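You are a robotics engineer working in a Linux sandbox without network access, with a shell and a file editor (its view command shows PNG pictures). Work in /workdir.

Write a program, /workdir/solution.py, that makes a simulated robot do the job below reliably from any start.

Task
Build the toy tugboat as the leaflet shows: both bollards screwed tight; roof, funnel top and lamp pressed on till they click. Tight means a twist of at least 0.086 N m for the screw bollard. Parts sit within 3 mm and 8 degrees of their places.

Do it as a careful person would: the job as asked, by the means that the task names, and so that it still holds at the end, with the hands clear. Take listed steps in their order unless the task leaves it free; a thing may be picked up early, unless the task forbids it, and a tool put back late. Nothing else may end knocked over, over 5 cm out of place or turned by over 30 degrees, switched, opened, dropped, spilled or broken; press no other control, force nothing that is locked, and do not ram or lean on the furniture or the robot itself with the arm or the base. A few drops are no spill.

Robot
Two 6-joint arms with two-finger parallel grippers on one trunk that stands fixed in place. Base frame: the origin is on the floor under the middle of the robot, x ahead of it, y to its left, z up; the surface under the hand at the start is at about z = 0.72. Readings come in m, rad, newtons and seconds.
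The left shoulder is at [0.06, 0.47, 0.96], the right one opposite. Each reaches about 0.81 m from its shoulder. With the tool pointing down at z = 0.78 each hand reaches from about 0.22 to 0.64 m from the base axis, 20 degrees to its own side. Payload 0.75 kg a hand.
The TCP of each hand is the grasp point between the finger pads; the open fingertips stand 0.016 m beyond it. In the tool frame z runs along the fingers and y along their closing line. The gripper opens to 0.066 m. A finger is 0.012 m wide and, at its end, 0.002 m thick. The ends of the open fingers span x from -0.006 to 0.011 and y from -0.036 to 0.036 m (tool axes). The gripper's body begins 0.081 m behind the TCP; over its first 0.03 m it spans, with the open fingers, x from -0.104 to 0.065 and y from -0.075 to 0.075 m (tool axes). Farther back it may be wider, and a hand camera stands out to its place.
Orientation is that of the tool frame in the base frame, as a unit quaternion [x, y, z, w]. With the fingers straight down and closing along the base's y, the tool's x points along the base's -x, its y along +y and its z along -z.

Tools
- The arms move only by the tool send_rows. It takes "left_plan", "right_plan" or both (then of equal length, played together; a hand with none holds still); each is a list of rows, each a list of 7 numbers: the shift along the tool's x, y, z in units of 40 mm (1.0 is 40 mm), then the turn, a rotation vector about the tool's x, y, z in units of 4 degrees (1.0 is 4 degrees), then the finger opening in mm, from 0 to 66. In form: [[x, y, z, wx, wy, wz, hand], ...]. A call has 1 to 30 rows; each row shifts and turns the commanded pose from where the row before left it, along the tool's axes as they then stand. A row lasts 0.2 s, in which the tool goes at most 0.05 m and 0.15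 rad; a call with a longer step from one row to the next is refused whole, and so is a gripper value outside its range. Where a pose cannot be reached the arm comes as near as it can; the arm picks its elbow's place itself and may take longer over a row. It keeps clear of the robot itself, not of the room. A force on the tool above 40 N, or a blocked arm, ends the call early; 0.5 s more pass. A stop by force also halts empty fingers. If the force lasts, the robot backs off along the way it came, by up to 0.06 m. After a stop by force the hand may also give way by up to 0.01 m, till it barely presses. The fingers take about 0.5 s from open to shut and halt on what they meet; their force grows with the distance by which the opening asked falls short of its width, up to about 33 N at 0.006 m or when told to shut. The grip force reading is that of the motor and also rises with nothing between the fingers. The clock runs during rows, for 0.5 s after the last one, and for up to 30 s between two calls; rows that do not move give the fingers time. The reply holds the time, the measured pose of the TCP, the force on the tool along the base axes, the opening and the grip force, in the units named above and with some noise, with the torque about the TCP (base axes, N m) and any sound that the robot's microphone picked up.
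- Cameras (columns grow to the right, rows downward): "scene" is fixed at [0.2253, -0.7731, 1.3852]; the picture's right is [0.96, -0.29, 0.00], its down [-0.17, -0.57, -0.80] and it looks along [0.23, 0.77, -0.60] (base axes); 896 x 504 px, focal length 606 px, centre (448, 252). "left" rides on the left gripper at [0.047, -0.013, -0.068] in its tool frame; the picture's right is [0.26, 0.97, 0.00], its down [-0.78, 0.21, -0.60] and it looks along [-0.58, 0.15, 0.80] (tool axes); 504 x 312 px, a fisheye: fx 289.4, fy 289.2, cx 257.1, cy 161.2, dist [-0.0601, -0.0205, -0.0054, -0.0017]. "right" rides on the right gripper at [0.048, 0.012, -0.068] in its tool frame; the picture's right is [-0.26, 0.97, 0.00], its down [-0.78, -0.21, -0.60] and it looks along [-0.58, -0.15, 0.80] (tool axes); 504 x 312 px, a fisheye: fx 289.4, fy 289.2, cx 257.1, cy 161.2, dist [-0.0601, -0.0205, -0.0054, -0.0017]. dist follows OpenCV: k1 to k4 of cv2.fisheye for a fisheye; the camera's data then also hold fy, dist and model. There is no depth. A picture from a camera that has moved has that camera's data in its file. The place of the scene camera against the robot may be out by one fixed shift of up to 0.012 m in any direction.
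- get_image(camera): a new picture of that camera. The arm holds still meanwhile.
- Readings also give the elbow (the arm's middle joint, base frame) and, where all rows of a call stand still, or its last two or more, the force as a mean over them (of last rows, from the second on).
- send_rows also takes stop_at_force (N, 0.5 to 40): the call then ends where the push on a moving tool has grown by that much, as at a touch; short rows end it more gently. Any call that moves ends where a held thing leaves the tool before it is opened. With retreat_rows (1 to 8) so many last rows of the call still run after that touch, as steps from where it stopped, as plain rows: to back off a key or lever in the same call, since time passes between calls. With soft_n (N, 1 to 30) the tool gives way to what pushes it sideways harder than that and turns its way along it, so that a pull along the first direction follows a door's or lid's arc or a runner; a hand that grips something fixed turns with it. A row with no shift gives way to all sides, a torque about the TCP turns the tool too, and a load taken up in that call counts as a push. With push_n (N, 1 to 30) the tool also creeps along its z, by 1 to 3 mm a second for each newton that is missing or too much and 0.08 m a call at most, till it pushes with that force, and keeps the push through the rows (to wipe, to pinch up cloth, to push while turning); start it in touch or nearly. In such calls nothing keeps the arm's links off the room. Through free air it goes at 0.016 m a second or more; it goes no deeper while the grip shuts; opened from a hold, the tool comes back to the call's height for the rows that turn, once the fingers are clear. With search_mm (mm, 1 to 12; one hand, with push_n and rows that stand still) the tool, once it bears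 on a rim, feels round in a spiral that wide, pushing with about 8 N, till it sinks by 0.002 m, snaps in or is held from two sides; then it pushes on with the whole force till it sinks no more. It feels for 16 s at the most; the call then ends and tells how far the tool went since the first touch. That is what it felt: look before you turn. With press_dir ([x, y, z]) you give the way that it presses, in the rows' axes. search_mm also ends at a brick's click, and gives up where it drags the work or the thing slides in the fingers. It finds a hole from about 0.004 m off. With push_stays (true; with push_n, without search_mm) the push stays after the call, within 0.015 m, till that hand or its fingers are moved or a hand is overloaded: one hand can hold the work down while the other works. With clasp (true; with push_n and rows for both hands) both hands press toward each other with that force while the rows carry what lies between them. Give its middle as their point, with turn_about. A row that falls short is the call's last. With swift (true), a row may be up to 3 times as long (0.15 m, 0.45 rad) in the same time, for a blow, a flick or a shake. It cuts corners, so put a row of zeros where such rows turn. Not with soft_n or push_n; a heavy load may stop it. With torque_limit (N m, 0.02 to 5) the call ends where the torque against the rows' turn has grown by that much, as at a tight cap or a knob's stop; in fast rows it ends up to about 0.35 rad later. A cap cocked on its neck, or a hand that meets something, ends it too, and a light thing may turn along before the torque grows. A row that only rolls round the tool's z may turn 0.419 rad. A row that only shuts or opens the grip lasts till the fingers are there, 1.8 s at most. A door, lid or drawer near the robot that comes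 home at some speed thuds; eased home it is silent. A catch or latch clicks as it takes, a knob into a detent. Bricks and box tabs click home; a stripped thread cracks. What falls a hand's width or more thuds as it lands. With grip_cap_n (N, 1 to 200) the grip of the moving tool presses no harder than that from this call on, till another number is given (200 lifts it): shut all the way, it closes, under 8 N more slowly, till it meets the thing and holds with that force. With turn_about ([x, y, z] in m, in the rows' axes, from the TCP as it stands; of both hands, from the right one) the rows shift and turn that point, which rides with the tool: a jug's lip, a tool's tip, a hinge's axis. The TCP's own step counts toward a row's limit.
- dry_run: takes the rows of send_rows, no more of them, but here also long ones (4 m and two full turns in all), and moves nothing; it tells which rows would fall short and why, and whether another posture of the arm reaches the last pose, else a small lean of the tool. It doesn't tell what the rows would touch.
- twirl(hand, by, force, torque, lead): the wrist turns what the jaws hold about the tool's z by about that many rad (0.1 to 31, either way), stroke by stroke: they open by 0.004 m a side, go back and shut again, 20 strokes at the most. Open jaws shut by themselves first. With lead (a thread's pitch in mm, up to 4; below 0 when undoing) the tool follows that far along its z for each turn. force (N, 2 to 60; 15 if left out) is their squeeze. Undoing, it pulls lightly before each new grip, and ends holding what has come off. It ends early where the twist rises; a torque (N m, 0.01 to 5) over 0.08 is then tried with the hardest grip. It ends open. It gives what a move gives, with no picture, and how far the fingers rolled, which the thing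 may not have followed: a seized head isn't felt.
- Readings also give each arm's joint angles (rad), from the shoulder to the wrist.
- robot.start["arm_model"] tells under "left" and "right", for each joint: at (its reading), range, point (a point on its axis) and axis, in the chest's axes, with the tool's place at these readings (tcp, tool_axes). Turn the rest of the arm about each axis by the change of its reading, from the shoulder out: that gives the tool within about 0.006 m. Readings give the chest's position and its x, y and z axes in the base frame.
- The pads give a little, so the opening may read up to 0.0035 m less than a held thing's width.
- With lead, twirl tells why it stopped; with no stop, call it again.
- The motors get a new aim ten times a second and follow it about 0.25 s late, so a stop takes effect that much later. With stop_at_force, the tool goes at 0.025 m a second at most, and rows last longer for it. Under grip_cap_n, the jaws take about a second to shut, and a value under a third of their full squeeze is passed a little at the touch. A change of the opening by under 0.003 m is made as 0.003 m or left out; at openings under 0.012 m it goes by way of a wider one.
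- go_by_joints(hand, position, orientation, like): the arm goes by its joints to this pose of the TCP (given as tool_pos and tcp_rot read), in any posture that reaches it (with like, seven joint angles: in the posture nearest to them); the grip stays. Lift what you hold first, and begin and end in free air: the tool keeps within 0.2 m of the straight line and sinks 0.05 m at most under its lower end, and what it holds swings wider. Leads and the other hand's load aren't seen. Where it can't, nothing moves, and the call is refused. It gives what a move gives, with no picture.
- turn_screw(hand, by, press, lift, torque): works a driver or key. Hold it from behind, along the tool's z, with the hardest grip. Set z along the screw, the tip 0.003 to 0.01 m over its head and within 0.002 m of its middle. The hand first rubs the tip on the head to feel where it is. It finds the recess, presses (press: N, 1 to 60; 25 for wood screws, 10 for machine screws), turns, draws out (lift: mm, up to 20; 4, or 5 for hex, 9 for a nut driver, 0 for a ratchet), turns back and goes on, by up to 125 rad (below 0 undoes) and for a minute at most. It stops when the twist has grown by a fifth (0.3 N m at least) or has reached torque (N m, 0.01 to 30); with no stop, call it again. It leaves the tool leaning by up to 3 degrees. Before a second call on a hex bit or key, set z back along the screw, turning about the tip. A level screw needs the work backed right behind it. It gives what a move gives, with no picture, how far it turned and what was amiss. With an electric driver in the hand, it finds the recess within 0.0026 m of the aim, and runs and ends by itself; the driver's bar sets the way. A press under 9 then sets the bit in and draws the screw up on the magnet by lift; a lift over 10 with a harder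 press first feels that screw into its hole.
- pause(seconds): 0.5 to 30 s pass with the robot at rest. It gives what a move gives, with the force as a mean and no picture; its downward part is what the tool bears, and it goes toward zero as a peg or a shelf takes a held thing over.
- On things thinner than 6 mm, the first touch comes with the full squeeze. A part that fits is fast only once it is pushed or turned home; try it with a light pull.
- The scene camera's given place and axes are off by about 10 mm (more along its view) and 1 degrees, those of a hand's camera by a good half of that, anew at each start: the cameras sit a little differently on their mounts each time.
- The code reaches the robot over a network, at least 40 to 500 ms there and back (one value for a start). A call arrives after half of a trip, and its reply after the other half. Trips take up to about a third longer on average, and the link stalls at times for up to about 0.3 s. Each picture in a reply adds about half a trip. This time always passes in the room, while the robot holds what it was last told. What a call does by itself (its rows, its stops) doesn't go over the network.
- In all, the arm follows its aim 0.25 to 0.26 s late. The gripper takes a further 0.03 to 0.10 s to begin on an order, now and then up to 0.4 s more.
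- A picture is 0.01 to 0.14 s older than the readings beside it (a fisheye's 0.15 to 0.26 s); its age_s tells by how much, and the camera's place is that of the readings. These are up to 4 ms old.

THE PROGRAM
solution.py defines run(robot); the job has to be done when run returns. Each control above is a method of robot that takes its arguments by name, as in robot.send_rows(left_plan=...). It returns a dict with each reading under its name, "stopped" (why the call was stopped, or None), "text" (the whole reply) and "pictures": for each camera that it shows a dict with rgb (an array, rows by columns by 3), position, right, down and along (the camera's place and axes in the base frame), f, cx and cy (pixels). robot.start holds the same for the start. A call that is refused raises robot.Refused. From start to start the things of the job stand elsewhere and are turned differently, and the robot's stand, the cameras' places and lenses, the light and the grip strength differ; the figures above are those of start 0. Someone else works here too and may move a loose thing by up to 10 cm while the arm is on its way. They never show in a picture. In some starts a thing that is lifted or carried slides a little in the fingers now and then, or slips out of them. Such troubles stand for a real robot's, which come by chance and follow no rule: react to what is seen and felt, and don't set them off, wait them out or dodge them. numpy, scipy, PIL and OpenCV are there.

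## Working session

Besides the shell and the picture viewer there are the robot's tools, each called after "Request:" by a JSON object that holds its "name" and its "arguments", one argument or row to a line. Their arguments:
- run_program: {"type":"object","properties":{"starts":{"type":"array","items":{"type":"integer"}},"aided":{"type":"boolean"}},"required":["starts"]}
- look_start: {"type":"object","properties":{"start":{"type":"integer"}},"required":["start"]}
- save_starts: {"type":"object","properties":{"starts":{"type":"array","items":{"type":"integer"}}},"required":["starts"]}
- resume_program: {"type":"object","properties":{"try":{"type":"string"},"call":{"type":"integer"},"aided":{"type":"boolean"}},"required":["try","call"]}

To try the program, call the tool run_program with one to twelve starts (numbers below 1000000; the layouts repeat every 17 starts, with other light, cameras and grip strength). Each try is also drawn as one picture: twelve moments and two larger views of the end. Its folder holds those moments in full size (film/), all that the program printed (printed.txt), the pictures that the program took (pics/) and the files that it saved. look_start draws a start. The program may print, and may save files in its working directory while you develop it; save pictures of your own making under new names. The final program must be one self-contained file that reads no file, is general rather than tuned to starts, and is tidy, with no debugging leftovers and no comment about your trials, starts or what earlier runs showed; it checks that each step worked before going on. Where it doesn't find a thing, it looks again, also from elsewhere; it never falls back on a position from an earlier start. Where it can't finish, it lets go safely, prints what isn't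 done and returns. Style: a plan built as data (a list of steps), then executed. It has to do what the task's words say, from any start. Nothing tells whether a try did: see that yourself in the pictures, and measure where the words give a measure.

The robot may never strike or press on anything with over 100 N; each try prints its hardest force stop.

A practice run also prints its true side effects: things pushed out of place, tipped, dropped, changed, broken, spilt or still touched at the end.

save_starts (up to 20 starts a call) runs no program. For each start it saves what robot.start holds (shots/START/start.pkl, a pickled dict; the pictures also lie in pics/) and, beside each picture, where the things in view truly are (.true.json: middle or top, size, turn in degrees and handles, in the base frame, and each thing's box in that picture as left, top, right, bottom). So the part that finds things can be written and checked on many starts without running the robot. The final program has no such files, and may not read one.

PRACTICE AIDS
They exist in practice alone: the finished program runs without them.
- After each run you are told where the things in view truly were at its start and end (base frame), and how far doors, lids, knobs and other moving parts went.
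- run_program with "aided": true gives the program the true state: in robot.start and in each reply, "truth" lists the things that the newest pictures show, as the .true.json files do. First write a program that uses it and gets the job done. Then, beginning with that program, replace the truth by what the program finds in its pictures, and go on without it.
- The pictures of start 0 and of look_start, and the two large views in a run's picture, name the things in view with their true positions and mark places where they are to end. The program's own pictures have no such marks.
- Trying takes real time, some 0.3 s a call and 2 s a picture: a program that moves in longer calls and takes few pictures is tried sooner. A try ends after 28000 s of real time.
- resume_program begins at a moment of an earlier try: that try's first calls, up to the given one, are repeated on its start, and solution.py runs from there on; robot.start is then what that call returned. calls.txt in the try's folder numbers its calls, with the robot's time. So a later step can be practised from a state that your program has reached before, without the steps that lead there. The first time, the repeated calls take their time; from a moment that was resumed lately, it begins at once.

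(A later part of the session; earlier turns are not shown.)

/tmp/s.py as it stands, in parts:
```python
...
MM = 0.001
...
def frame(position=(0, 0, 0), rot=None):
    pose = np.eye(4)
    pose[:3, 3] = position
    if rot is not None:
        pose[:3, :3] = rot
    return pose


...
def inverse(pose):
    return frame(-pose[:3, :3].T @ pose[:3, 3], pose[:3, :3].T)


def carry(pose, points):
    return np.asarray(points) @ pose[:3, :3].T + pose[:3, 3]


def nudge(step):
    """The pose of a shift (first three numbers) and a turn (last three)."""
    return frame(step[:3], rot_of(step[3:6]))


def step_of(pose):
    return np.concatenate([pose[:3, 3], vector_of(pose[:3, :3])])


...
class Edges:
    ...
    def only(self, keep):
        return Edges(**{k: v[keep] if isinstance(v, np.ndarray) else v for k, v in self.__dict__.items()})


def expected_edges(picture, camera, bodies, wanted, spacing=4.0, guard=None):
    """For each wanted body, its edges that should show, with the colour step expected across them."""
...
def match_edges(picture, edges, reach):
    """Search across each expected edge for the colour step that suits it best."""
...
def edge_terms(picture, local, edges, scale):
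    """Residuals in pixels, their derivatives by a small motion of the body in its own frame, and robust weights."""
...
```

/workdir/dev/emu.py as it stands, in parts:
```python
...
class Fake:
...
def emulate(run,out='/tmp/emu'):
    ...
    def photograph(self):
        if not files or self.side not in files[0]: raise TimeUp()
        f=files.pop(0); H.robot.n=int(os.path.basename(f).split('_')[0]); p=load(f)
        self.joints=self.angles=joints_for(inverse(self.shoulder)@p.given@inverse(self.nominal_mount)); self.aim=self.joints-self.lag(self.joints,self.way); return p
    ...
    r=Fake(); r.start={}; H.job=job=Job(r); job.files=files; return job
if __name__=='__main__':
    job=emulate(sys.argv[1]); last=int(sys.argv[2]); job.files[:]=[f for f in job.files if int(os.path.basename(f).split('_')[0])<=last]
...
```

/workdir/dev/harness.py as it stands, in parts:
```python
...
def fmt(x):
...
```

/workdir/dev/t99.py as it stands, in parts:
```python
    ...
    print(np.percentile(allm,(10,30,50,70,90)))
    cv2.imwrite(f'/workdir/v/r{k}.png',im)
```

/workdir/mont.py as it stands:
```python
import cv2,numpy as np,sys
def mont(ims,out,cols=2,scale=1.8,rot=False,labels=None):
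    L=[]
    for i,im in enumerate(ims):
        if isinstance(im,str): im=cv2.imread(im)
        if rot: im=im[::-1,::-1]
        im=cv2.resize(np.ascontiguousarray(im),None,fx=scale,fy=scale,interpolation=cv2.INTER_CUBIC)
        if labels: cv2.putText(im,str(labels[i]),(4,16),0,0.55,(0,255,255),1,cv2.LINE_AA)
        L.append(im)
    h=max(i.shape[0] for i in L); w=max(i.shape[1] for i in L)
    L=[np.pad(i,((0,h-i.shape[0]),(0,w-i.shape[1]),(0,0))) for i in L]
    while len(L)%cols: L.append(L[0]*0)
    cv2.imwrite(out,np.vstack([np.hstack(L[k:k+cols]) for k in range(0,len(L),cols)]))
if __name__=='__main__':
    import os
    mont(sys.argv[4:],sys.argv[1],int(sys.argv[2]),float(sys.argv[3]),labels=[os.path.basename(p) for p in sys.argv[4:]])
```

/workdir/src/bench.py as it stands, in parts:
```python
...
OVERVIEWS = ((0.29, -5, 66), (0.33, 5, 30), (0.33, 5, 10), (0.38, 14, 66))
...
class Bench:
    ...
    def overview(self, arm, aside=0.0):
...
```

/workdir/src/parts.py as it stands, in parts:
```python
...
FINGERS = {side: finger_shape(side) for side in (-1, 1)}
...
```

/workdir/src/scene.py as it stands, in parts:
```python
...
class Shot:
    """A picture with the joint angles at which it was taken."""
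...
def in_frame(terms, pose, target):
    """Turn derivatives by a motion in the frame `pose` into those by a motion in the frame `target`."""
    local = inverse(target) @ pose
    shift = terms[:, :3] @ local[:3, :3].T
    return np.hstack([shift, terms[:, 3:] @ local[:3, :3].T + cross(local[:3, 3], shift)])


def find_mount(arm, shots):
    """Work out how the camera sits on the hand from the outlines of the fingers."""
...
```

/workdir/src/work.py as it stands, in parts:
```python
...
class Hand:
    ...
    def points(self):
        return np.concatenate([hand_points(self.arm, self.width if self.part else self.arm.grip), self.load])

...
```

View /workdir/v/a.png

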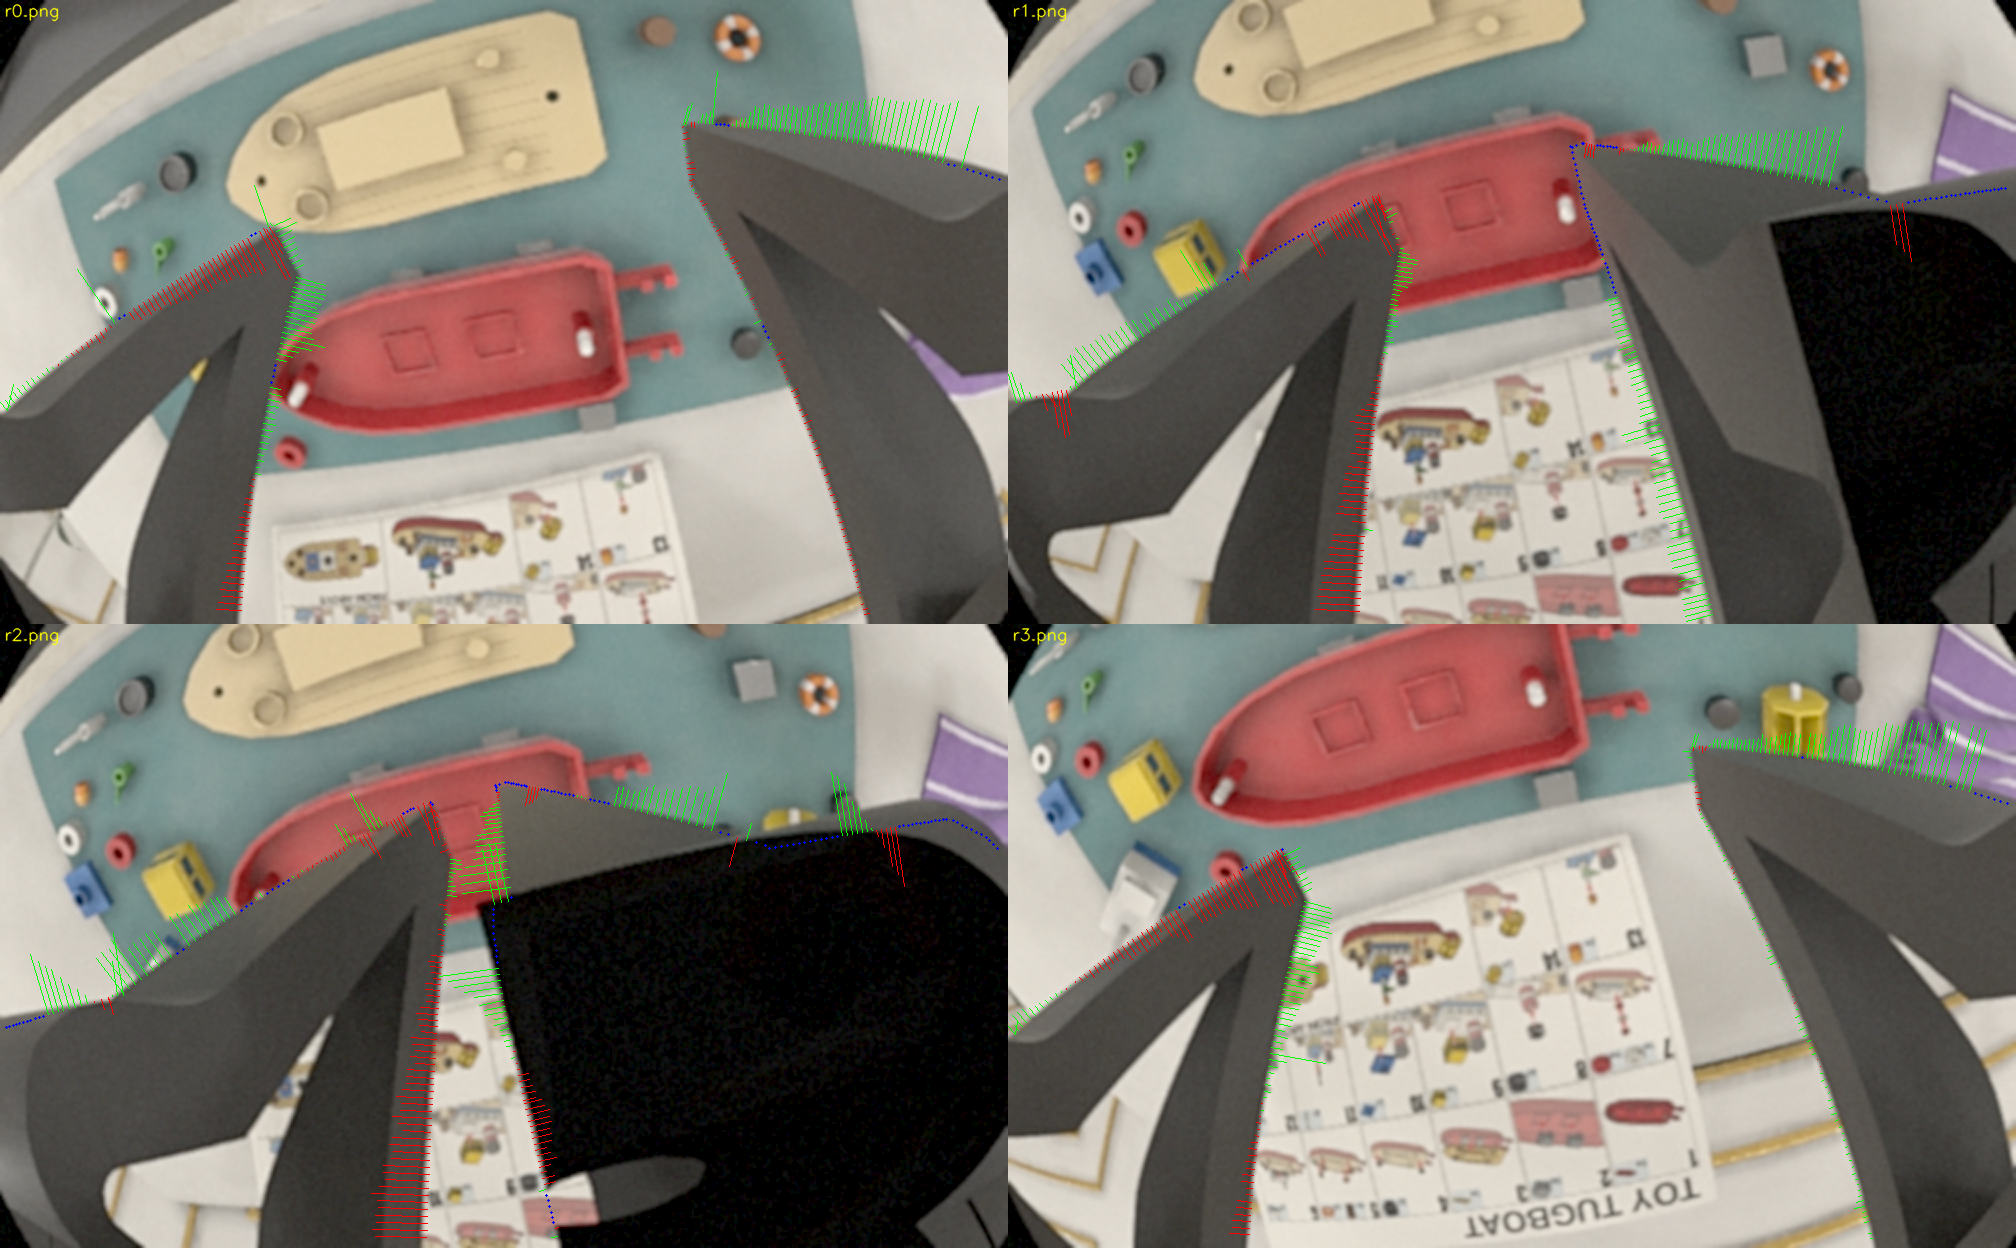

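```bash
cd /workdir; grep -n "FINGERS" -B3 -A14 src/parts.py | sed -n 1,80p; cat > dev/t100.py <<'E'
from emu import *
def outl(arm,shot,guard):
    fingers = [(shape, frame((0, side * shot.opening / 2, 0))) for side, shape in FINGERS.items()]
    shot.masks=None
    found = expected_edges(shot.picture, arm.mount, fingers, (0, 1), 3.0, shot.guard(True) if guard else None)
    return [(inverse(arm.mount) @ pose, edges.only(edges.border)) for (_, pose), edges in zip(fingers, found)]
def refine(arm,shots,reaches,guard,k=0.35):
    prior = np.diag(np.repeat([0.01, 0.015], 3) ** -2.0)
    for reach in reaches:
        normal, pull, fits = prior.copy(), prior @ step_of(inverse(arm.nominal_mount) @ arm.mount), []
        for shot in shots:
            for local, edges in outl(arm,shot,guard):
                miss, slope, weight = edge_terms(shot.picture, local, match_edges(shot.picture, edges, reach), max(0.6, k * reach))
                slope = -in_frame(slope, local, np.eye(4))
                normal, pull = normal + slope.T @ (slope * weight[:, None]), pull + slope.T @ (weight * miss)
                fits.extend((np.abs(miss) < 0.8) & (weight > 0))
        arm.mount = arm.mount @ nudge(-np.linalg.solve(normal, pull))
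        print('   ',reach,len(fits),round(np.mean(fits),2),step_of(inverse(arm.nominal_mount)@arm.mount)/U)
if __name__=='__main__':
  job=emulate(sys.argv[1]); B=job.bench; arm=B.arms[0]
  shots=B.overview(arm,0)
  find_mount(arm,shots); m=arm.mount
  for guard in (0,1):
    arm.mount=m; print('guard',guard); refine(arm,shots,(8,8,8,6,6,6,4,4,4,3,3,2,2,2),guard)
E
cd dev; python3 t100.py 048_start124
```

```text
126-    return Shape().loft(rings, "finger").done()
127-
128-
129:FINGERS = {side: finger_shape(side) for side in (-1, 1)}
130-
131-
132-class Pinch:
133-    """Where a part may be held: the point between the pads, the width there, and the headings of the closing line.
134-
135-    Without headings the part is held end to end."""
136-
137-    def __init__(self, point, width, headings=(0,), toll=0.0):
138-        self.point, self.width, self.toll = np.array(point) * MM, width * MM, toll
139-        turns = [tool_turn(yaw, tilt) for yaw in np.radians(headings) for tilt in TILTS] or [rot_x(QUARTER), rot_x(-QUARTER)]
140-        self.tools = [frame(self.point, turn if len(headings) else turn @ tool_turn(0, 0)) @ frame(-PAD) for turn in turns]
141-
142-
143-class Kind:
guard 0
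    8 1233 0.43 [ 4.5   5.    8.4  -0.53  0.64 -0.29]
    8 1230 0.45 [ 4.55  5.17  8.35 -0.43  0.62 -0.24]
    8 1230 0.48 [ 4.59  5.31  8.32 -0.32  0.6  -0.21]
    6 1233 0.49 [ 4.61  5.42  8.27 -0.25  0.58 -0.21]
    6 1236 0.5 [ 4.64  5.51  8.24 -0.17  0.56 -0.2 ]
    6 1235 0.51 [ 4.66  5.59  8.23 -0.12  0.55 -0.2 ]
    4 1238 0.52 [ 4.67  5.64  8.2  -0.07  0.53 -0.2 ]
    4 1238 0.53 [ 4.69  5.7   8.17 -0.03  0.51 -0.2 ]
    4 1241 0.55 [ 4.7   5.76  8.13  0.01  0.5  -0.2 ]
    3 1240 0.56 [ 4.72  5.81  8.11  0.04  0.49 -0.19]
    3 1245 0.57 [ 4.72  5.84  8.09  0.06  0.48 -0.19]
    2 1244 0.58 [ 4.73  5.85  8.08  0.07  0.47 -0.18]
    2 1246 0.58 [ 4.74  5.86  8.08  0.07  0.46 -0.17]
    2 1244 0.59 [ 4.74  5.87  8.07  0.08  0.46 -0.16]
guard 1
    8 1016 0.48 [ 4.67  5.71  8.1  -0.03  0.52 -0.27]
    8 1014 0.57 [ 4.8   6.19  7.96  0.32  0.44 -0.24]
    8 1007 0.62 [ 4.83  6.3   7.94  0.41  0.42 -0.22]
    6 1009 0.62 [ 4.83  6.34  7.9   0.43  0.42 -0.21]
    6 1007 0.63 [ 4.84  6.35  7.89  0.44  0.42 -0.2 ]
    6 1007 0.63 [ 4.84  6.35  7.89  0.44  0.42 -0.2 ]
    4 1009 0.64 [ 4.84  6.35  7.87  0.44  0.42 -0.18]
    4 1008 0.63 [ 4.84  6.35  7.87  0.44  0.42 -0.17]
    4 1008 0.63 [ 4.84  6.35  7.86  0.44  0.42 -0.17]
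    3 1010 0.64 [ 4.84  6.36  7.84  0.44  0.42 -0.15]
    3 1006 0.64 [ 4.84  6.37  7.81  0.44  0.42 -0.14]
    2 1005 0.64 [ 4.84  6.38  7.77  0.44  0.42 -0.13]
    2 1003 0.64 [ 4.84  6.39  7.75  0.44  0.42 -0.12]
    2 1004 0.63 [ 4.83  6.4   7.73  0.44  0.43 -0.11]
```

```bash
cd /workdir; sed -n 108,130p src/parts.py; cat > dev/t101.py <<'E'
from t100 import *
import io,contextlib
for run in sys.argv[1:]:
  job=emulate(run); B=job.bench; arm=B.arms[0]
  shots=B.overview(arm,0)
  q=find_mount(arm,shots); m=arm.mount
  f=io.StringIO()
  with contextlib.redirect_stdout(f): refine(arm,shots,(8,8,8,6,6,4,4,3,3,2,2),1)
  print(run,round(q,2),f.getvalue().split('\n')[-2],'change',step_of(inverse(m)@arm.mount)/U,'tcp shift',(carry(inverse(m),np.zeros(3))-carry(inverse(arm.mount),np.zeros(3)))/MM)
  if '124' in run:
   for k,s in enumerate(shots):
    im=cv2.resize(np.clip(s.picture.soft,0,255).astype(np.uint8)[...,::-1],None,fx=2,fy=2,interpolation=cv2.INTER_CUBIC)
    im=(255*(im/255.)**0.6).astype(np.uint8).copy()
    g=s.guard(True).repeat(2,0).repeat(2,1); im[g,0]=np.minimum(im[g,0].astype(int)+50,255)
    for local,e in outl(arm,s,1):
        e=match_edges(s.picture,e,3)
        out=np.sign(e.step[:,0])
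        for p,n,o,w,g in zip(e.pixels,e.normals,e.offset,e.weight,out):
            a=(p*2+0.5); b=a+n*o*20
            cv2.line(im,tuple(a.astype(int)),tuple(b.astype(int)),(0,255,0) if o*g>0 else (0,0,255),1) if w>0 else cv2.circle(im,tuple(a.astype(int)),1,(255,0,0),-1)
    cv2.imwrite(f'/workdir/v/r{k}.png',im)
E
cd dev; python3 t101.py 048_start12{0,1,2,3,4,5,6,7,8,9}; cd ..;  python3 mont.py v/a.png 2 1 v/r0.png v/r1.png v/r2.png v/r3.png
```

```text
    for low in (-22.6, 19.4):
        shape.prism(polygon(25.0, 8), low, low + 3.2, "yellow", axle)
    for low in (-32.8, 22.6):
        shape.turned([(3.5, low), (3.5, low + 10.2)], "white", axle)
    for k in range(4):
        shape.box((-24.5, 24.5), (-19.4, 19.4), (-1, 1), "yellow", spot(rot=rot_y((k + 0.5) * np.pi / 4)))
    return shape


def finger_shape(side):
    """A finger in the tool's frame, with the hand shut."""
    rings = []
    for z, front in ((-81, 19.2), (-59, 19.1), (-57, 23.6), (-54, 25.8), (-51, 27.0), (-48, 27.1), (-45, 26.4),
                     (-42, 24.2), (-38, 19.3), (15.88, 8.55)):
        back = 15.8 - z
        low, inner, outer = -1.36 - 0.358 * min(back, 68), 0.1 * min(back, 73) - 0.05, 1.81 + 0.442 * back if z > -40 else 27.07
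        near, far = sorted((side * inner, side * outer))
        rings.append(np.array([(low, near, z), (front, near, z), (front, far, z), (low, far, z)]))
    return Shape().loft(rings, "finger").done()


FINGERS = {side: finger_shape(side) for side in (-1, 1)}

048_start120 0.77     2 945 0.84 [-0.69  5.69  0.38 -0.23 -0.51  0.33] change [-0.05  0.18 -0.18  0.09  0.03  0.02] tcp shift [-0.    0.06 -0.19]
048_start121 0.82     2 992 0.83 [ 1.65 -0.27  6.67  0.31  0.44  0.35] change [ 0.02  0.09 -0.02  0.05  0.    0.1 ] tcp shift [ 0.03  0.02 -0.02]
048_start122 0.89     2 783 0.92 [ -6.86   5.42 -14.59  -0.14  -0.22   0.26] change [ 0.38  0.06 -0.03  0.04 -0.21  0.01] tcp shift [ 0.02 -0.01 -0.01]
048_start123 0.87     2 988 0.87 [-3.11  0.43  5.98 -0.23 -0.17  0.4 ] change [-0.02  0.02 -0.02  0.01  0.02  0.03] tcp shift [ 0.01  0.01 -0.02]
048_start124 0.43     2 1006 0.64 [ 4.84  6.39  7.76  0.44  0.42 -0.12] change [ 0.4   1.61 -0.63  1.1  -0.24  0.23] tcp shift [ 0.12  0.14 -0.79]
048_start125 0.88     2 924 0.9 [-1.86  0.48 -0.98 -0.09 -0.06  0.61] change [ 0.05  0.04 -0.06  0.02 -0.03  0.02] tcp shift [ 0.01  0.01 -0.06]
048_start126 0.83     2 947 0.89 [ 2.78  1.18  2.19 -0.18  0.24  0.03] change [ 0.07  0.31 -0.22  0.18 -0.04  0.02] tcp shift [ 0.01  0.05 -0.23]
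048_start127 0.78     2 948 0.87 [ 1.26  1.54  1.97 -0.2   0.2  -0.17] change [-0.44  0.24 -0.22  0.13  0.28 -0.  ] tcp shift [-0.04  0.07 -0.22]
048_start128 0.8     2 926 0.86 [ 4.51 -0.82  0.86  0.38  1.05  0.53] change [-0.78  0.34 -0.47  0.17  0.53  0.03] tcp shift [-0.03  0.1  -0.41]
048_start129 0.87     2 789 0.88 [ -2.28   0.16 -13.16  -0.08  -0.72   0.16] change [ 0.18  0.12  0.08  0.1  -0.09  0.02] tcp shift [ 0.02 -0.05  0.08]
```

View /workdir/v/a.png

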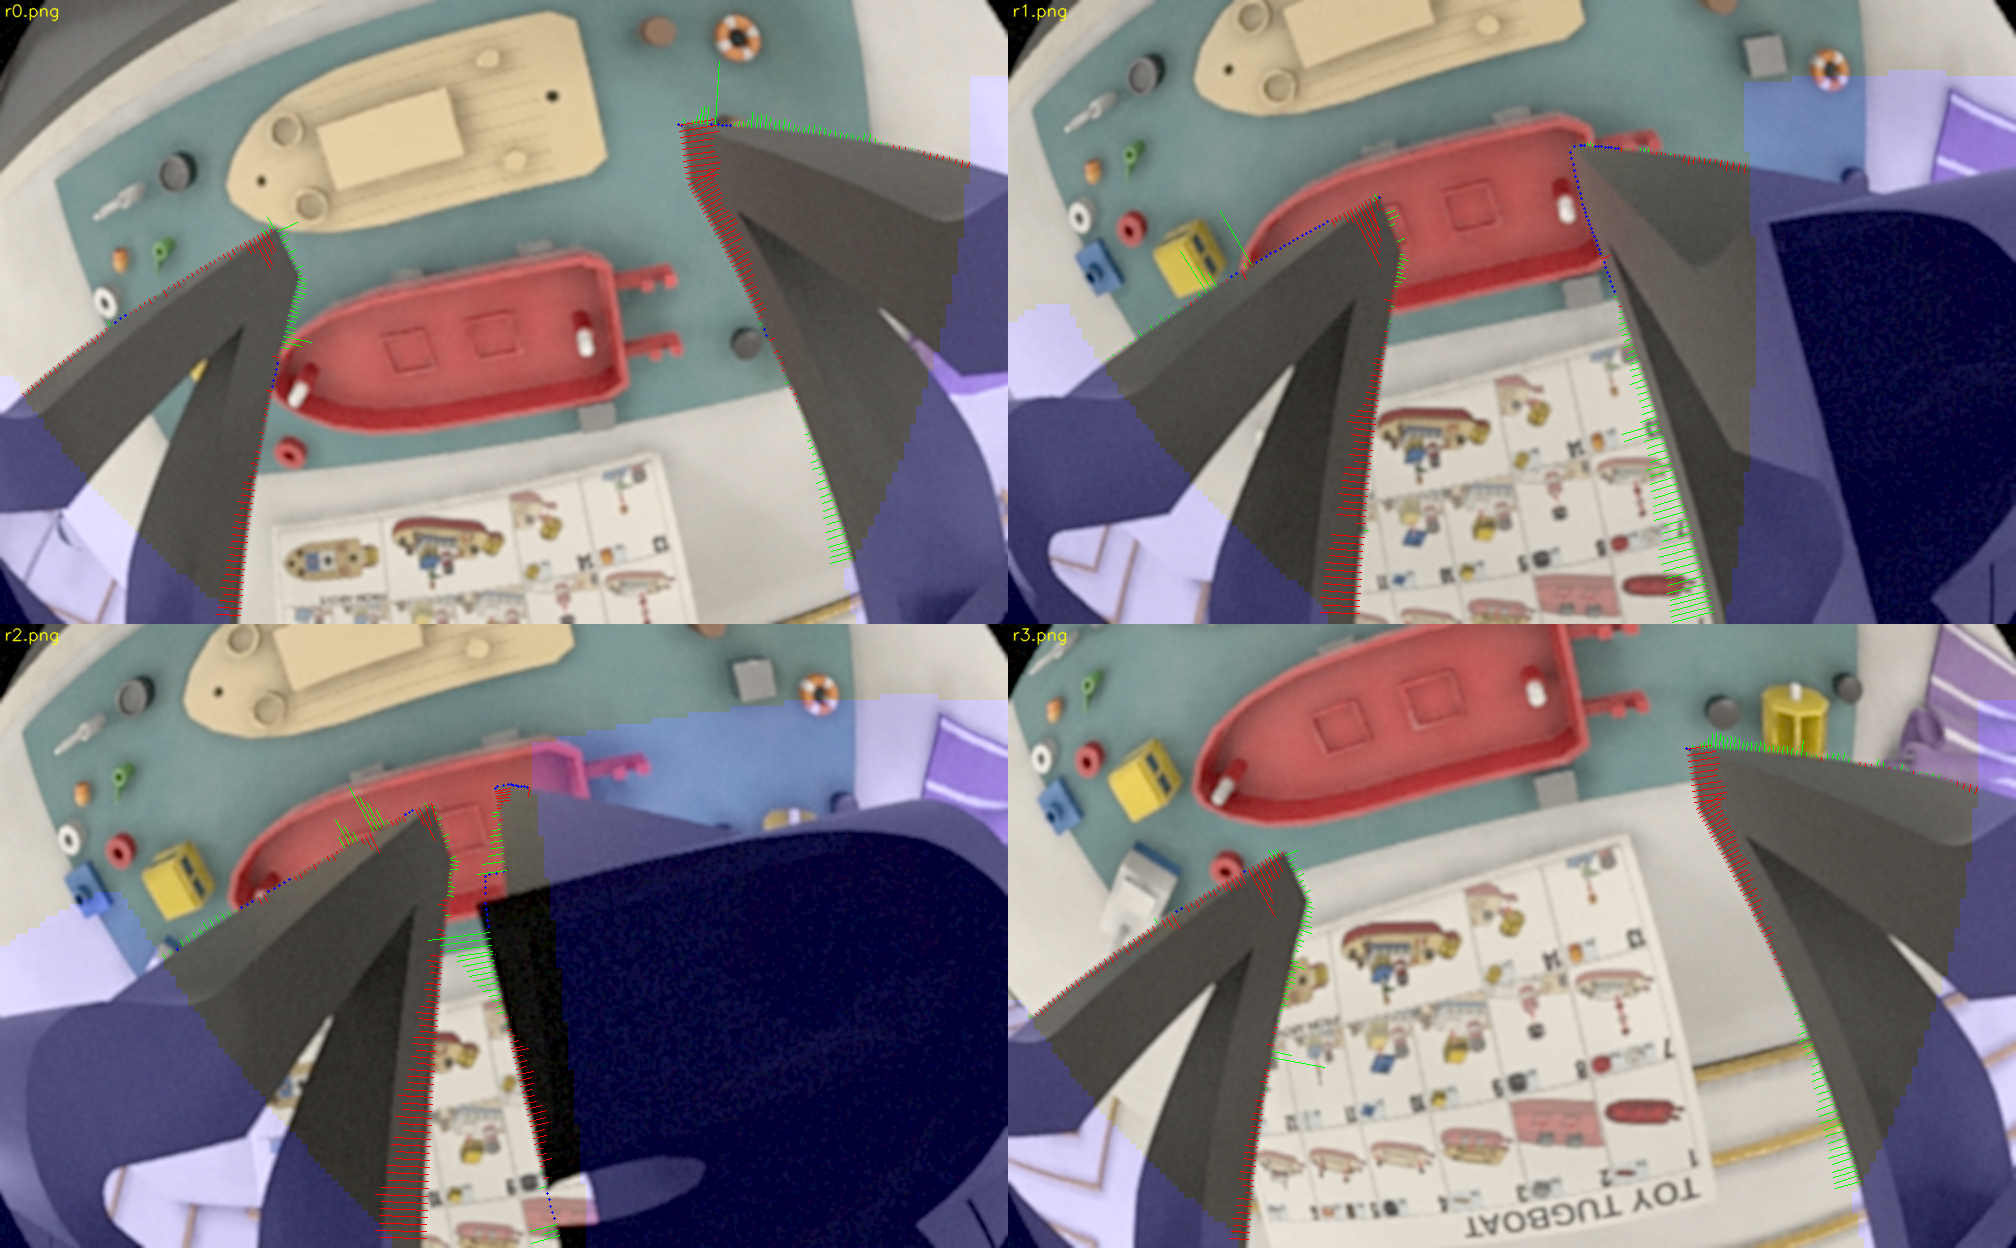

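```bash
cd /workdir; cat > dev/t102.py <<'E'
from t100 import *
job=emulate('048_start124'); B=job.bench; arm=B.arms[0]
shots=B.overview(arm,0)
q=find_mount(arm,shots); m=arm.mount
for name,sub in (('013',[0,1,3]),('03',[0,3]),('1',[1])):
    arm.mount=m; print(name); refine(arm,[shots[k] for k in sub],(8,8,8,8,6,6,6,4,4,4,3,3,2,2),1)
    if name=='013':
      for k,s in enumerate(shots):
        im=cv2.resize(np.clip(s.picture.soft,0,255).astype(np.uint8)[...,::-1],None,fx=2,fy=2,interpolation=cv2.INTER_CUBIC)
        im=(255*(im/255.)**0.6).astype(np.uint8).copy()
        for local,e in outl(arm,s,1):
            e=match_edges(s.picture,e,3)
            out=np.sign(e.step[:,0])
            for p,n,o,w,g in zip(e.pixels,e.normals,e.offset,e.weight,out):
                a=(p*2+0.5); b=a+n*o*20
                cv2.line(im,tuple(a.astype(int)),tuple(b.astype(int)),(0,255,0) if o*g>0 else (0,0,255),1) if w>0 else cv2.circle(im,tuple(a.astype(int)),1,(255,0,0),-1)
        cv2.imwrite(f'/workdir/v/r{k}.png',im)
E
cd dev; python3 t102.py; cd ..;  python3 mont.py v/a.png 2 1 v/r0.png v/r1.png v/r2.png v/r3.png
```

```text
013
    8 785 0.5 [ 6.16  5.78  8.37  0.13 -0.52 -0.31]
    8 788 0.83 [ 6.2   5.8   8.44  0.19 -0.55 -0.32]
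    8 788 0.84 [ 6.2   5.81  8.44  0.2  -0.55 -0.32]
    8 786 0.83 [ 6.2   5.81  8.45  0.2  -0.55 -0.32]
    6 788 0.84 [ 6.19  5.8   8.45  0.19 -0.54 -0.32]
    6 784 0.84 [ 6.19  5.8   8.46  0.2  -0.55 -0.32]
    6 784 0.84 [ 6.19  5.8   8.46  0.2  -0.54 -0.32]
    4 784 0.86 [ 6.18  5.78  8.46  0.18 -0.54 -0.31]
    4 784 0.86 [ 6.18  5.79  8.46  0.18 -0.54 -0.31]
    4 784 0.86 [ 6.18  5.78  8.46  0.18 -0.54 -0.32]
    3 784 0.86 [ 6.18  5.78  8.46  0.18 -0.53 -0.31]
    3 784 0.86 [ 6.17  5.78  8.46  0.18 -0.53 -0.31]
    2 786 0.86 [ 6.16  5.78  8.45  0.17 -0.52 -0.31]
    2 785 0.86 [ 6.16  5.78  8.44  0.17 -0.52 -0.31]
03
    8 526 0.58 [ 6.22  5.73  8.38  0.1  -0.55 -0.31]
    8 530 0.92 [ 6.24  5.73  8.44  0.13 -0.58 -0.32]
    8 532 0.92 [ 6.24  5.73  8.45  0.13 -0.58 -0.32]
    8 532 0.92 [ 6.24  5.73  8.45  0.13 -0.58 -0.32]
    6 532 0.93 [ 6.24  5.73  8.45  0.14 -0.58 -0.32]
    6 532 0.92 [ 6.23  5.73  8.45  0.14 -0.57 -0.32]
    6 530 0.92 [ 6.25  5.72  8.45  0.13 -0.58 -0.32]
    4 534 0.94 [ 6.23  5.73  8.46  0.14 -0.56 -0.32]
    4 532 0.94 [ 6.24  5.73  8.45  0.13 -0.57 -0.32]
    4 532 0.94 [ 6.24  5.73  8.46  0.14 -0.57 -0.32]
    3 532 0.94 [ 6.23  5.73  8.46  0.14 -0.57 -0.32]
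    3 532 0.94 [ 6.23  5.72  8.45  0.13 -0.57 -0.32]
    2 532 0.94 [ 6.22  5.72  8.45  0.13 -0.56 -0.32]
    2 532 0.94 [ 6.2   5.73  8.44  0.13 -0.54 -0.31]
1
    8 259 0.34 [ 6.21  5.82  8.65  0.25 -0.57 -0.31]
    8 255 0.66 [ 6.29  6.02  8.69  0.45 -0.63 -0.29]
    8 255 0.67 [ 6.35  6.07  8.72  0.51 -0.68 -0.27]
    8 254 0.66 [ 6.37  6.13  8.72  0.57 -0.69 -0.26]
    6 256 0.67 [ 6.32  6.04  8.73  0.49 -0.65 -0.27]
    6 255 0.69 [ 6.3   6.    8.7   0.45 -0.63 -0.27]
    6 255 0.68 [ 6.28  5.98  8.7   0.43 -0.62 -0.28]
    4 254 0.71 [ 6.21  5.92  8.66  0.35 -0.56 -0.29]
    4 255 0.71 [ 6.19  5.89  8.66  0.32 -0.55 -0.29]
    4 255 0.71 [ 6.18  5.9   8.64  0.32 -0.54 -0.28]
    3 256 0.71 [ 6.19  5.85  8.7   0.3  -0.55 -0.29]
    3 256 0.71 [ 6.17  5.85  8.67  0.29 -0.53 -0.29]
    2 257 0.72 [ 6.18  5.84  8.7   0.29 -0.54 -0.29]
    2 258 0.72 [ 6.18  5.84  8.7   0.29 -0.54 -0.29]
```

View /workdir/v/a.png

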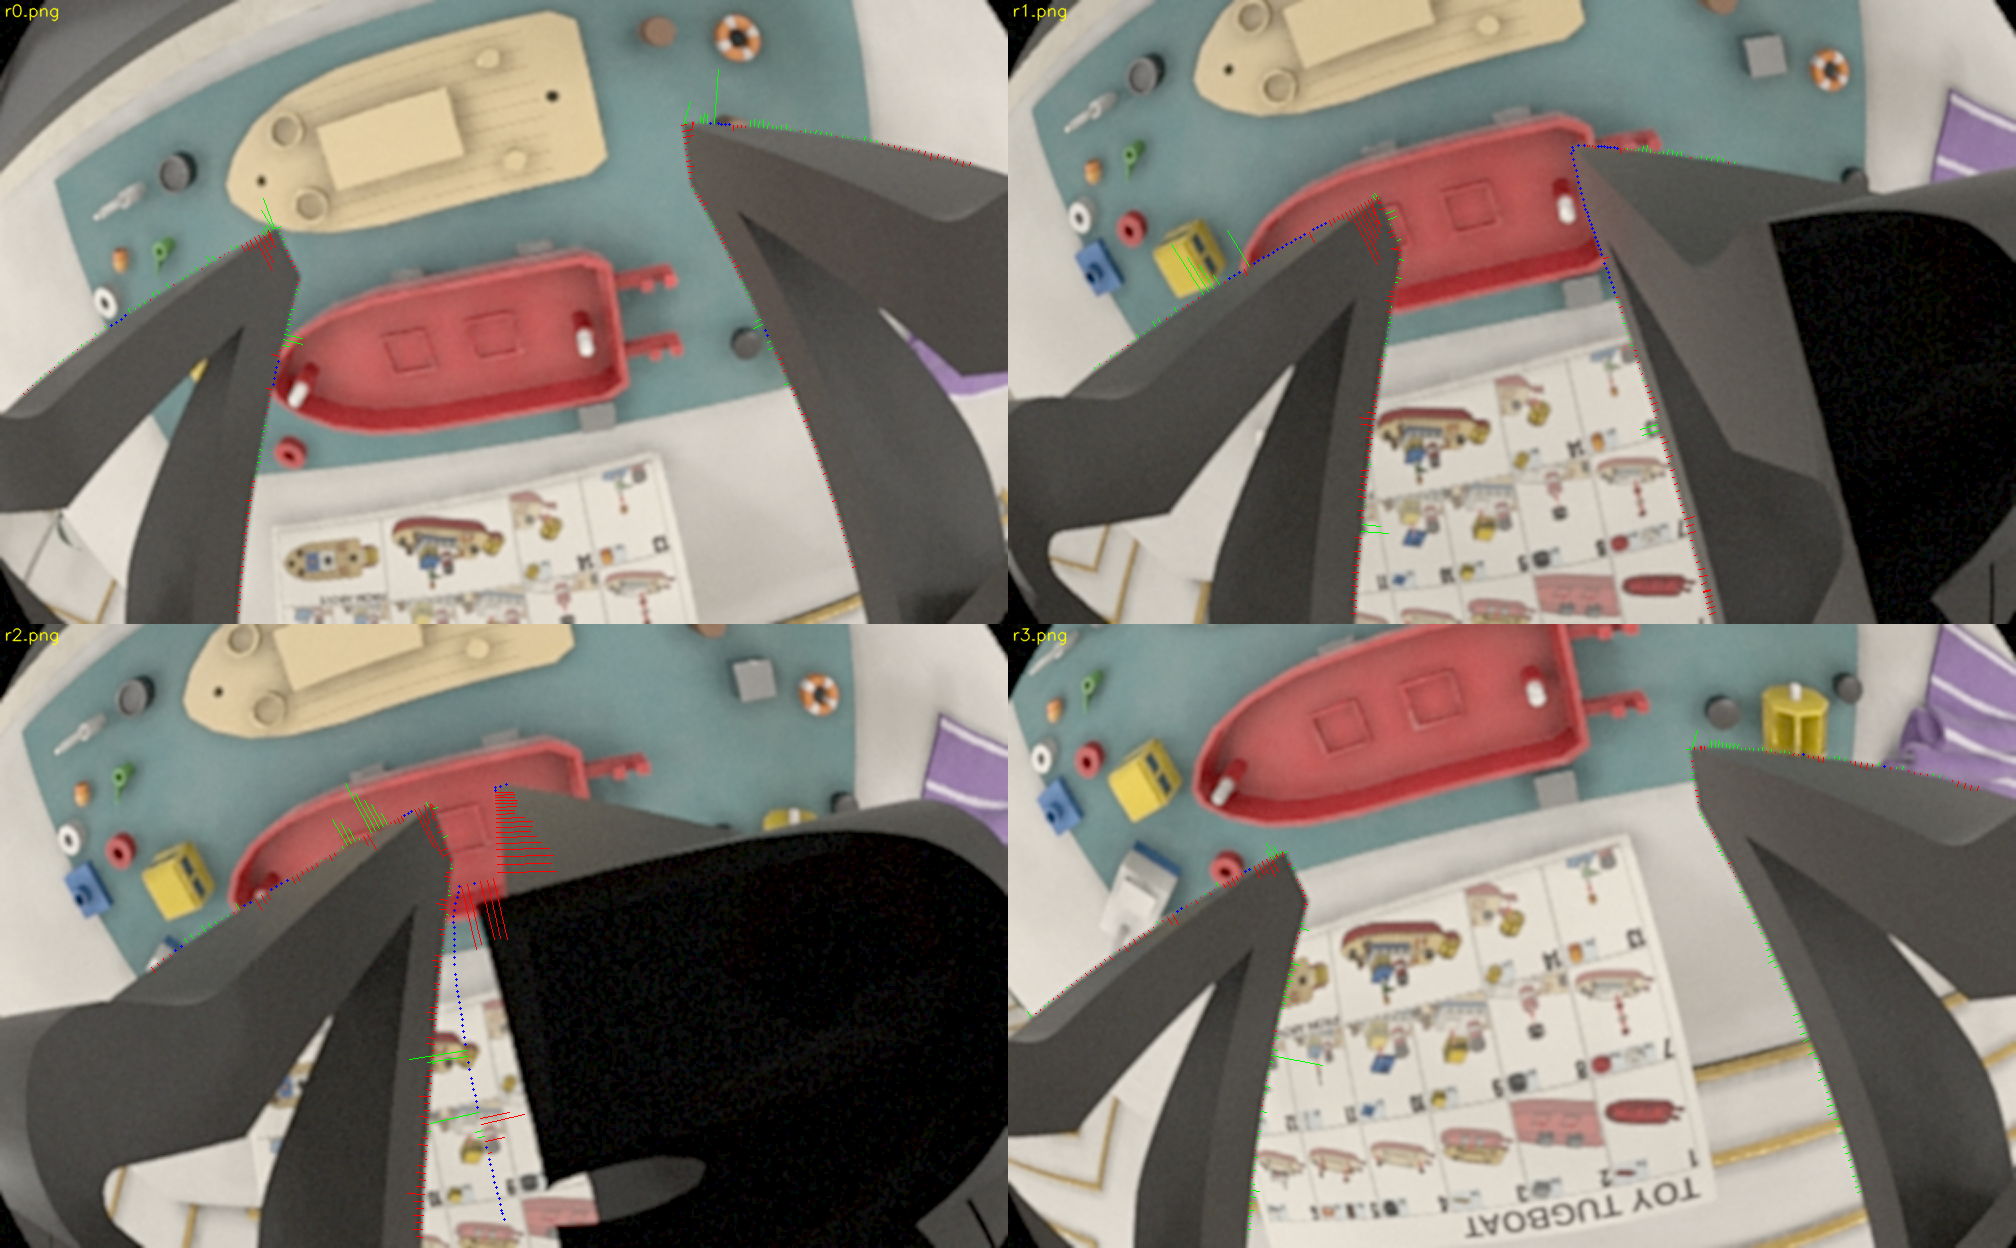

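```bash
cd /workdir; cat > dev/t103.py <<'E'
from emu import *
def outl(arm,shot,zmin):
    fingers = [(shape, frame((0, side * shot.opening / 2, 0))) for side, shape in FINGERS.items()]
    found = expected_edges(shot.picture, arm.mount, fingers, (0, 1), 3.0)
    return [(inverse(arm.mount) @ pose, edges.only(edges.border&(edges.points[:,2]>zmin))) for (_, pose), edges in zip(fingers, found)]
def refine(arm,shots,zmin,reaches=(12,8,6,4,3,2,2)):
    prior = np.diag(np.repeat([0.01, 0.015], 3) ** -2.0)
    for reach in reaches:
        normal, pull, fits = prior.copy(), prior @ step_of(inverse(arm.nominal_mount) @ arm.mount), []
        for shot in shots:
            for local, edges in outl(arm,shot,zmin):
                miss, slope, weight = edge_terms(shot.picture, local, match_edges(shot.picture, edges, reach), max(0.6, 0.35 * reach))
                slope = -in_frame(slope, local, np.eye(4))
                normal, pull = normal + slope.T @ (slope * weight[:, None]), pull + slope.T @ (weight * miss)
                fits.extend((np.abs(miss) < 0.8) & (weight > 0))
        arm.mount = arm.mount @ nudge(-np.linalg.solve(normal, pull))
    return np.mean(fits)
def shots_of(run,k):
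    job=emulate(run); B=job.bench; arm=B.arms[k]
    job.files[:]=[f for f in job.files if arm.side in os.path.basename(f)][:4]
    if len(job.files)<4: return arm,None
    shots=[]
    for x,t,o in OVERVIEWS:
        arm.opening=o*MM; shots.append(Shot(arm,arm.photograph()))
    return arm,shots
if __name__=='__main__':
 for run in sys.argv[1:]:
  for k in (0,1):
    arm,shots=shots_of(run,k)
    if not shots: continue
    q=find_mount(arm,shots); m=arm.mount; o=f'{run} {arm.side:5s} {q:.2f} {fmt(step_of(inverse(arm.nominal_mount)@m))}'
    for name,sub,z in (('all',[0,1,2,3],-0.036),('03',[0,3],-0.036)):
        arm.mount=m; q=refine(arm,[shots[i] for i in sub],z); d=step_of(inverse(m)@arm.mount)/U
        o+=f' | {name} {q:.2f} d={np.linalg.norm(d[:3]):.2f}mm {np.linalg.norm(d[3:]):.2f}deg'
    print(o,flush=True)
E
ls runs | grep -E "^04[5-8]|^03[5-9]" | tr '\n' ' '; cd dev; python3 t103.py $(ls ../runs | grep -E "^048_start|^045_start|^036_start1|^044_start1")
```

```text
035_start100 035_start101 035_start102 035_start103 035_start104 035_start105 035_start106 035_start107 035_start108 035_start109 037_start107 045_start116 046_start114 047_start114 048_start120 048_start121 048_start122 048_start123 048_start124 048_start125 048_start126 048_start127 048_start128 048_start129 044_start110 right 0.87 [-4.6 -1.3 3.7 0.3 -0.3 0.0] | all 0.91 d=0.06mm 0.04deg | 03 0.97 d=0.18mm 0.10deg
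044_start110 left  0.87 [3.1 -5.2 -1.3 -0.1 -0.1 0.2] | all 0.91 d=0.13mm 0.08deg | 03 0.97 d=0.26mm 0.13deg
044_start111 right 0.78 [5.9 -0.7 -1.3 0.4 0.3 0.4] | all 0.87 d=0.56mm 0.34deg | 03 0.93 d=0.69mm 0.41deg
044_start111 left  0.75 [0.3 7.0 0.3 0.1 -0.0 -0.3] | all 0.87 d=0.56mm 0.09deg | 03 0.93 d=0.62mm 0.11deg
044_start112 right 0.84 [-2.6 5.6 -10.2 0.4 -0.2 0.4] | all 0.87 d=0.22mm 0.11deg | 03 0.96 d=0.36mm 0.19deg
044_start112 left  0.90 [-0.6 -0.6 11.2 0.2 -0.3 -0.3] | all 0.92 d=0.05mm 0.03deg | 03 0.97 d=0.14mm 0.08deg
044_start113 right 0.80 [-3.3 4.6 -14.5 0.6 -0.2 0.1] | all 0.83 d=0.32mm 0.14deg | 03 0.95 d=0.51mm 0.24deg
044_start113 left  0.84 [0.4 2.3 -13.1 -0.0 -0.1 -0.0] | all 0.89 d=0.31mm 0.05deg | 03 0.95 d=0.39mm 0.14deg
044_start114 right 0.85 [-1.8 5.3 12.9 -0.3 -0.4 0.2] | all 0.89 d=0.17mm 0.10deg | 03 0.91 d=0.16mm 0.08deg
044_start114 left  0.57 [-4.1 4.7 9.4 -0.6 -0.2 0.1] | all 0.91 d=1.40mm 0.95deg | 03 0.94 d=1.40mm 0.93deg
044_start115 right 0.82 [-0.9 -2.7 7.2 0.1 0.6 0.4] | all 0.86 d=0.07mm 0.02deg | 03 0.88 d=0.27mm 0.16deg
044_start115 left  0.80 [-1.6 2.9 -0.5 -0.0 0.0 -0.0] | all 0.88 d=0.39mm 0.25deg | 03 0.97 d=0.51mm 0.30deg
044_start116 right 0.87 [0.7 1.8 -2.4 -0.3 0.1 -0.2] | all 0.93 d=0.21mm 0.08deg | 03 0.98 d=0.26mm 0.14deg
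044_start116 left  0.82 [0.5 -2.6 -6.9 -0.5 -0.4 0.5] | all 0.90 d=0.85mm 0.45deg | 03 0.96 d=1.00mm 0.54deg
044_start117 right 0.84 [2.4 -1.2 4.1 0.4 0.4 -0.1] | all 0.88 d=0.70mm 0.43deg | 03 0.94 d=0.89mm 0.55deg
044_start117 left  0.85 [-0.5 -1.4 2.7 -0.5 -0.3 -0.6] | all 0.88 d=0.46mm 0.28deg | 03 0.95 d=0.65mm 0.39deg
044_start118 right 0.79 [-0.2 -4.0 1.5 0.8 0.1 0.3] | all 0.87 d=0.85mm 0.49deg | 03 0.93 d=1.10mm 0.64deg
044_start118 left  0.86 [5.3 -0.6 -6.3 0.1 0.5 -0.1] | all 0.91 d=0.26mm 0.04deg | 03 0.98 d=0.35mm 0.10deg
044_start119 right 0.86 [-0.3 -3.0 -0.2 -0.6 0.4 0.2] | all 0.93 d=0.34mm 0.21deg | 03 0.95 d=0.16mm 0.12deg
044_start119 left  0.83 [0.6 1.5 3.4 -0.5 0.4 -0.9] | all 0.88 d=0.14mm 0.08deg | 03 0.94 d=0.12mm 0.06degTraceback (most recent call last):
  File "/workdir/dev/t103.py", line 29, in <module>
    arm,shots=shots_of(run,k)
              ~~~~~~~~^^^^^^^
  File "/workdir/dev/t103.py", line 19, in shots_of
    job=emulate(run); B=job.bench; arm=B.arms[k]
  File "/workdir/dev/emu.py", line 22, in emulate
    r=Fake(); r.start={}; H.job=job=Job(r); job.files=files; return job
                                    ~~~^^^
  File "/workdir/src/job.py", line 11, in __init__
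    self.link = Link(robot)
                ~~~~^^^^^^^
  File "/workdir/src/arm.py", line 299, in __init__
    self.arms = [Arm(self, side) for side in ("right", "left")]
                 ~~~^^^^^^^^^^^^
  File "/workdir/src/arm.py", line 85, in __init__
    self.read(link.reply)
    ~~~~~~~~~^^^^^^^^^^^^
  File "/workdir/dev/emu.py", line 12, in read
    self.joints=self.angles=joints_for(inverse(self.shoulder)@load(f'/workdir/runs/{run}/pics/000_{self.side}.png').given@inverse(self.nominal_mount)); self.opening=0.066; self.force=np.zeros(3); self.twist=0
                                                              ~~~~^^^^^^^^^^^^^^^^^^^^^^^^^^^^^^^^^^^^^^^^^^^^^^^^^
  File "/workdir/dev/emu.py", line 10, in load
    d=json.load(open(f[:-4]+'.json')); d['rgb']=cv2.imread(f)[...,::-1]; return Picture(d)
                ~~~~^^^^^^^^^^^^^^^^
FileNotFoundError: [Errno 2] No such file or directory: '/workdir/runs/045_start116/pics/000_right.json'
```

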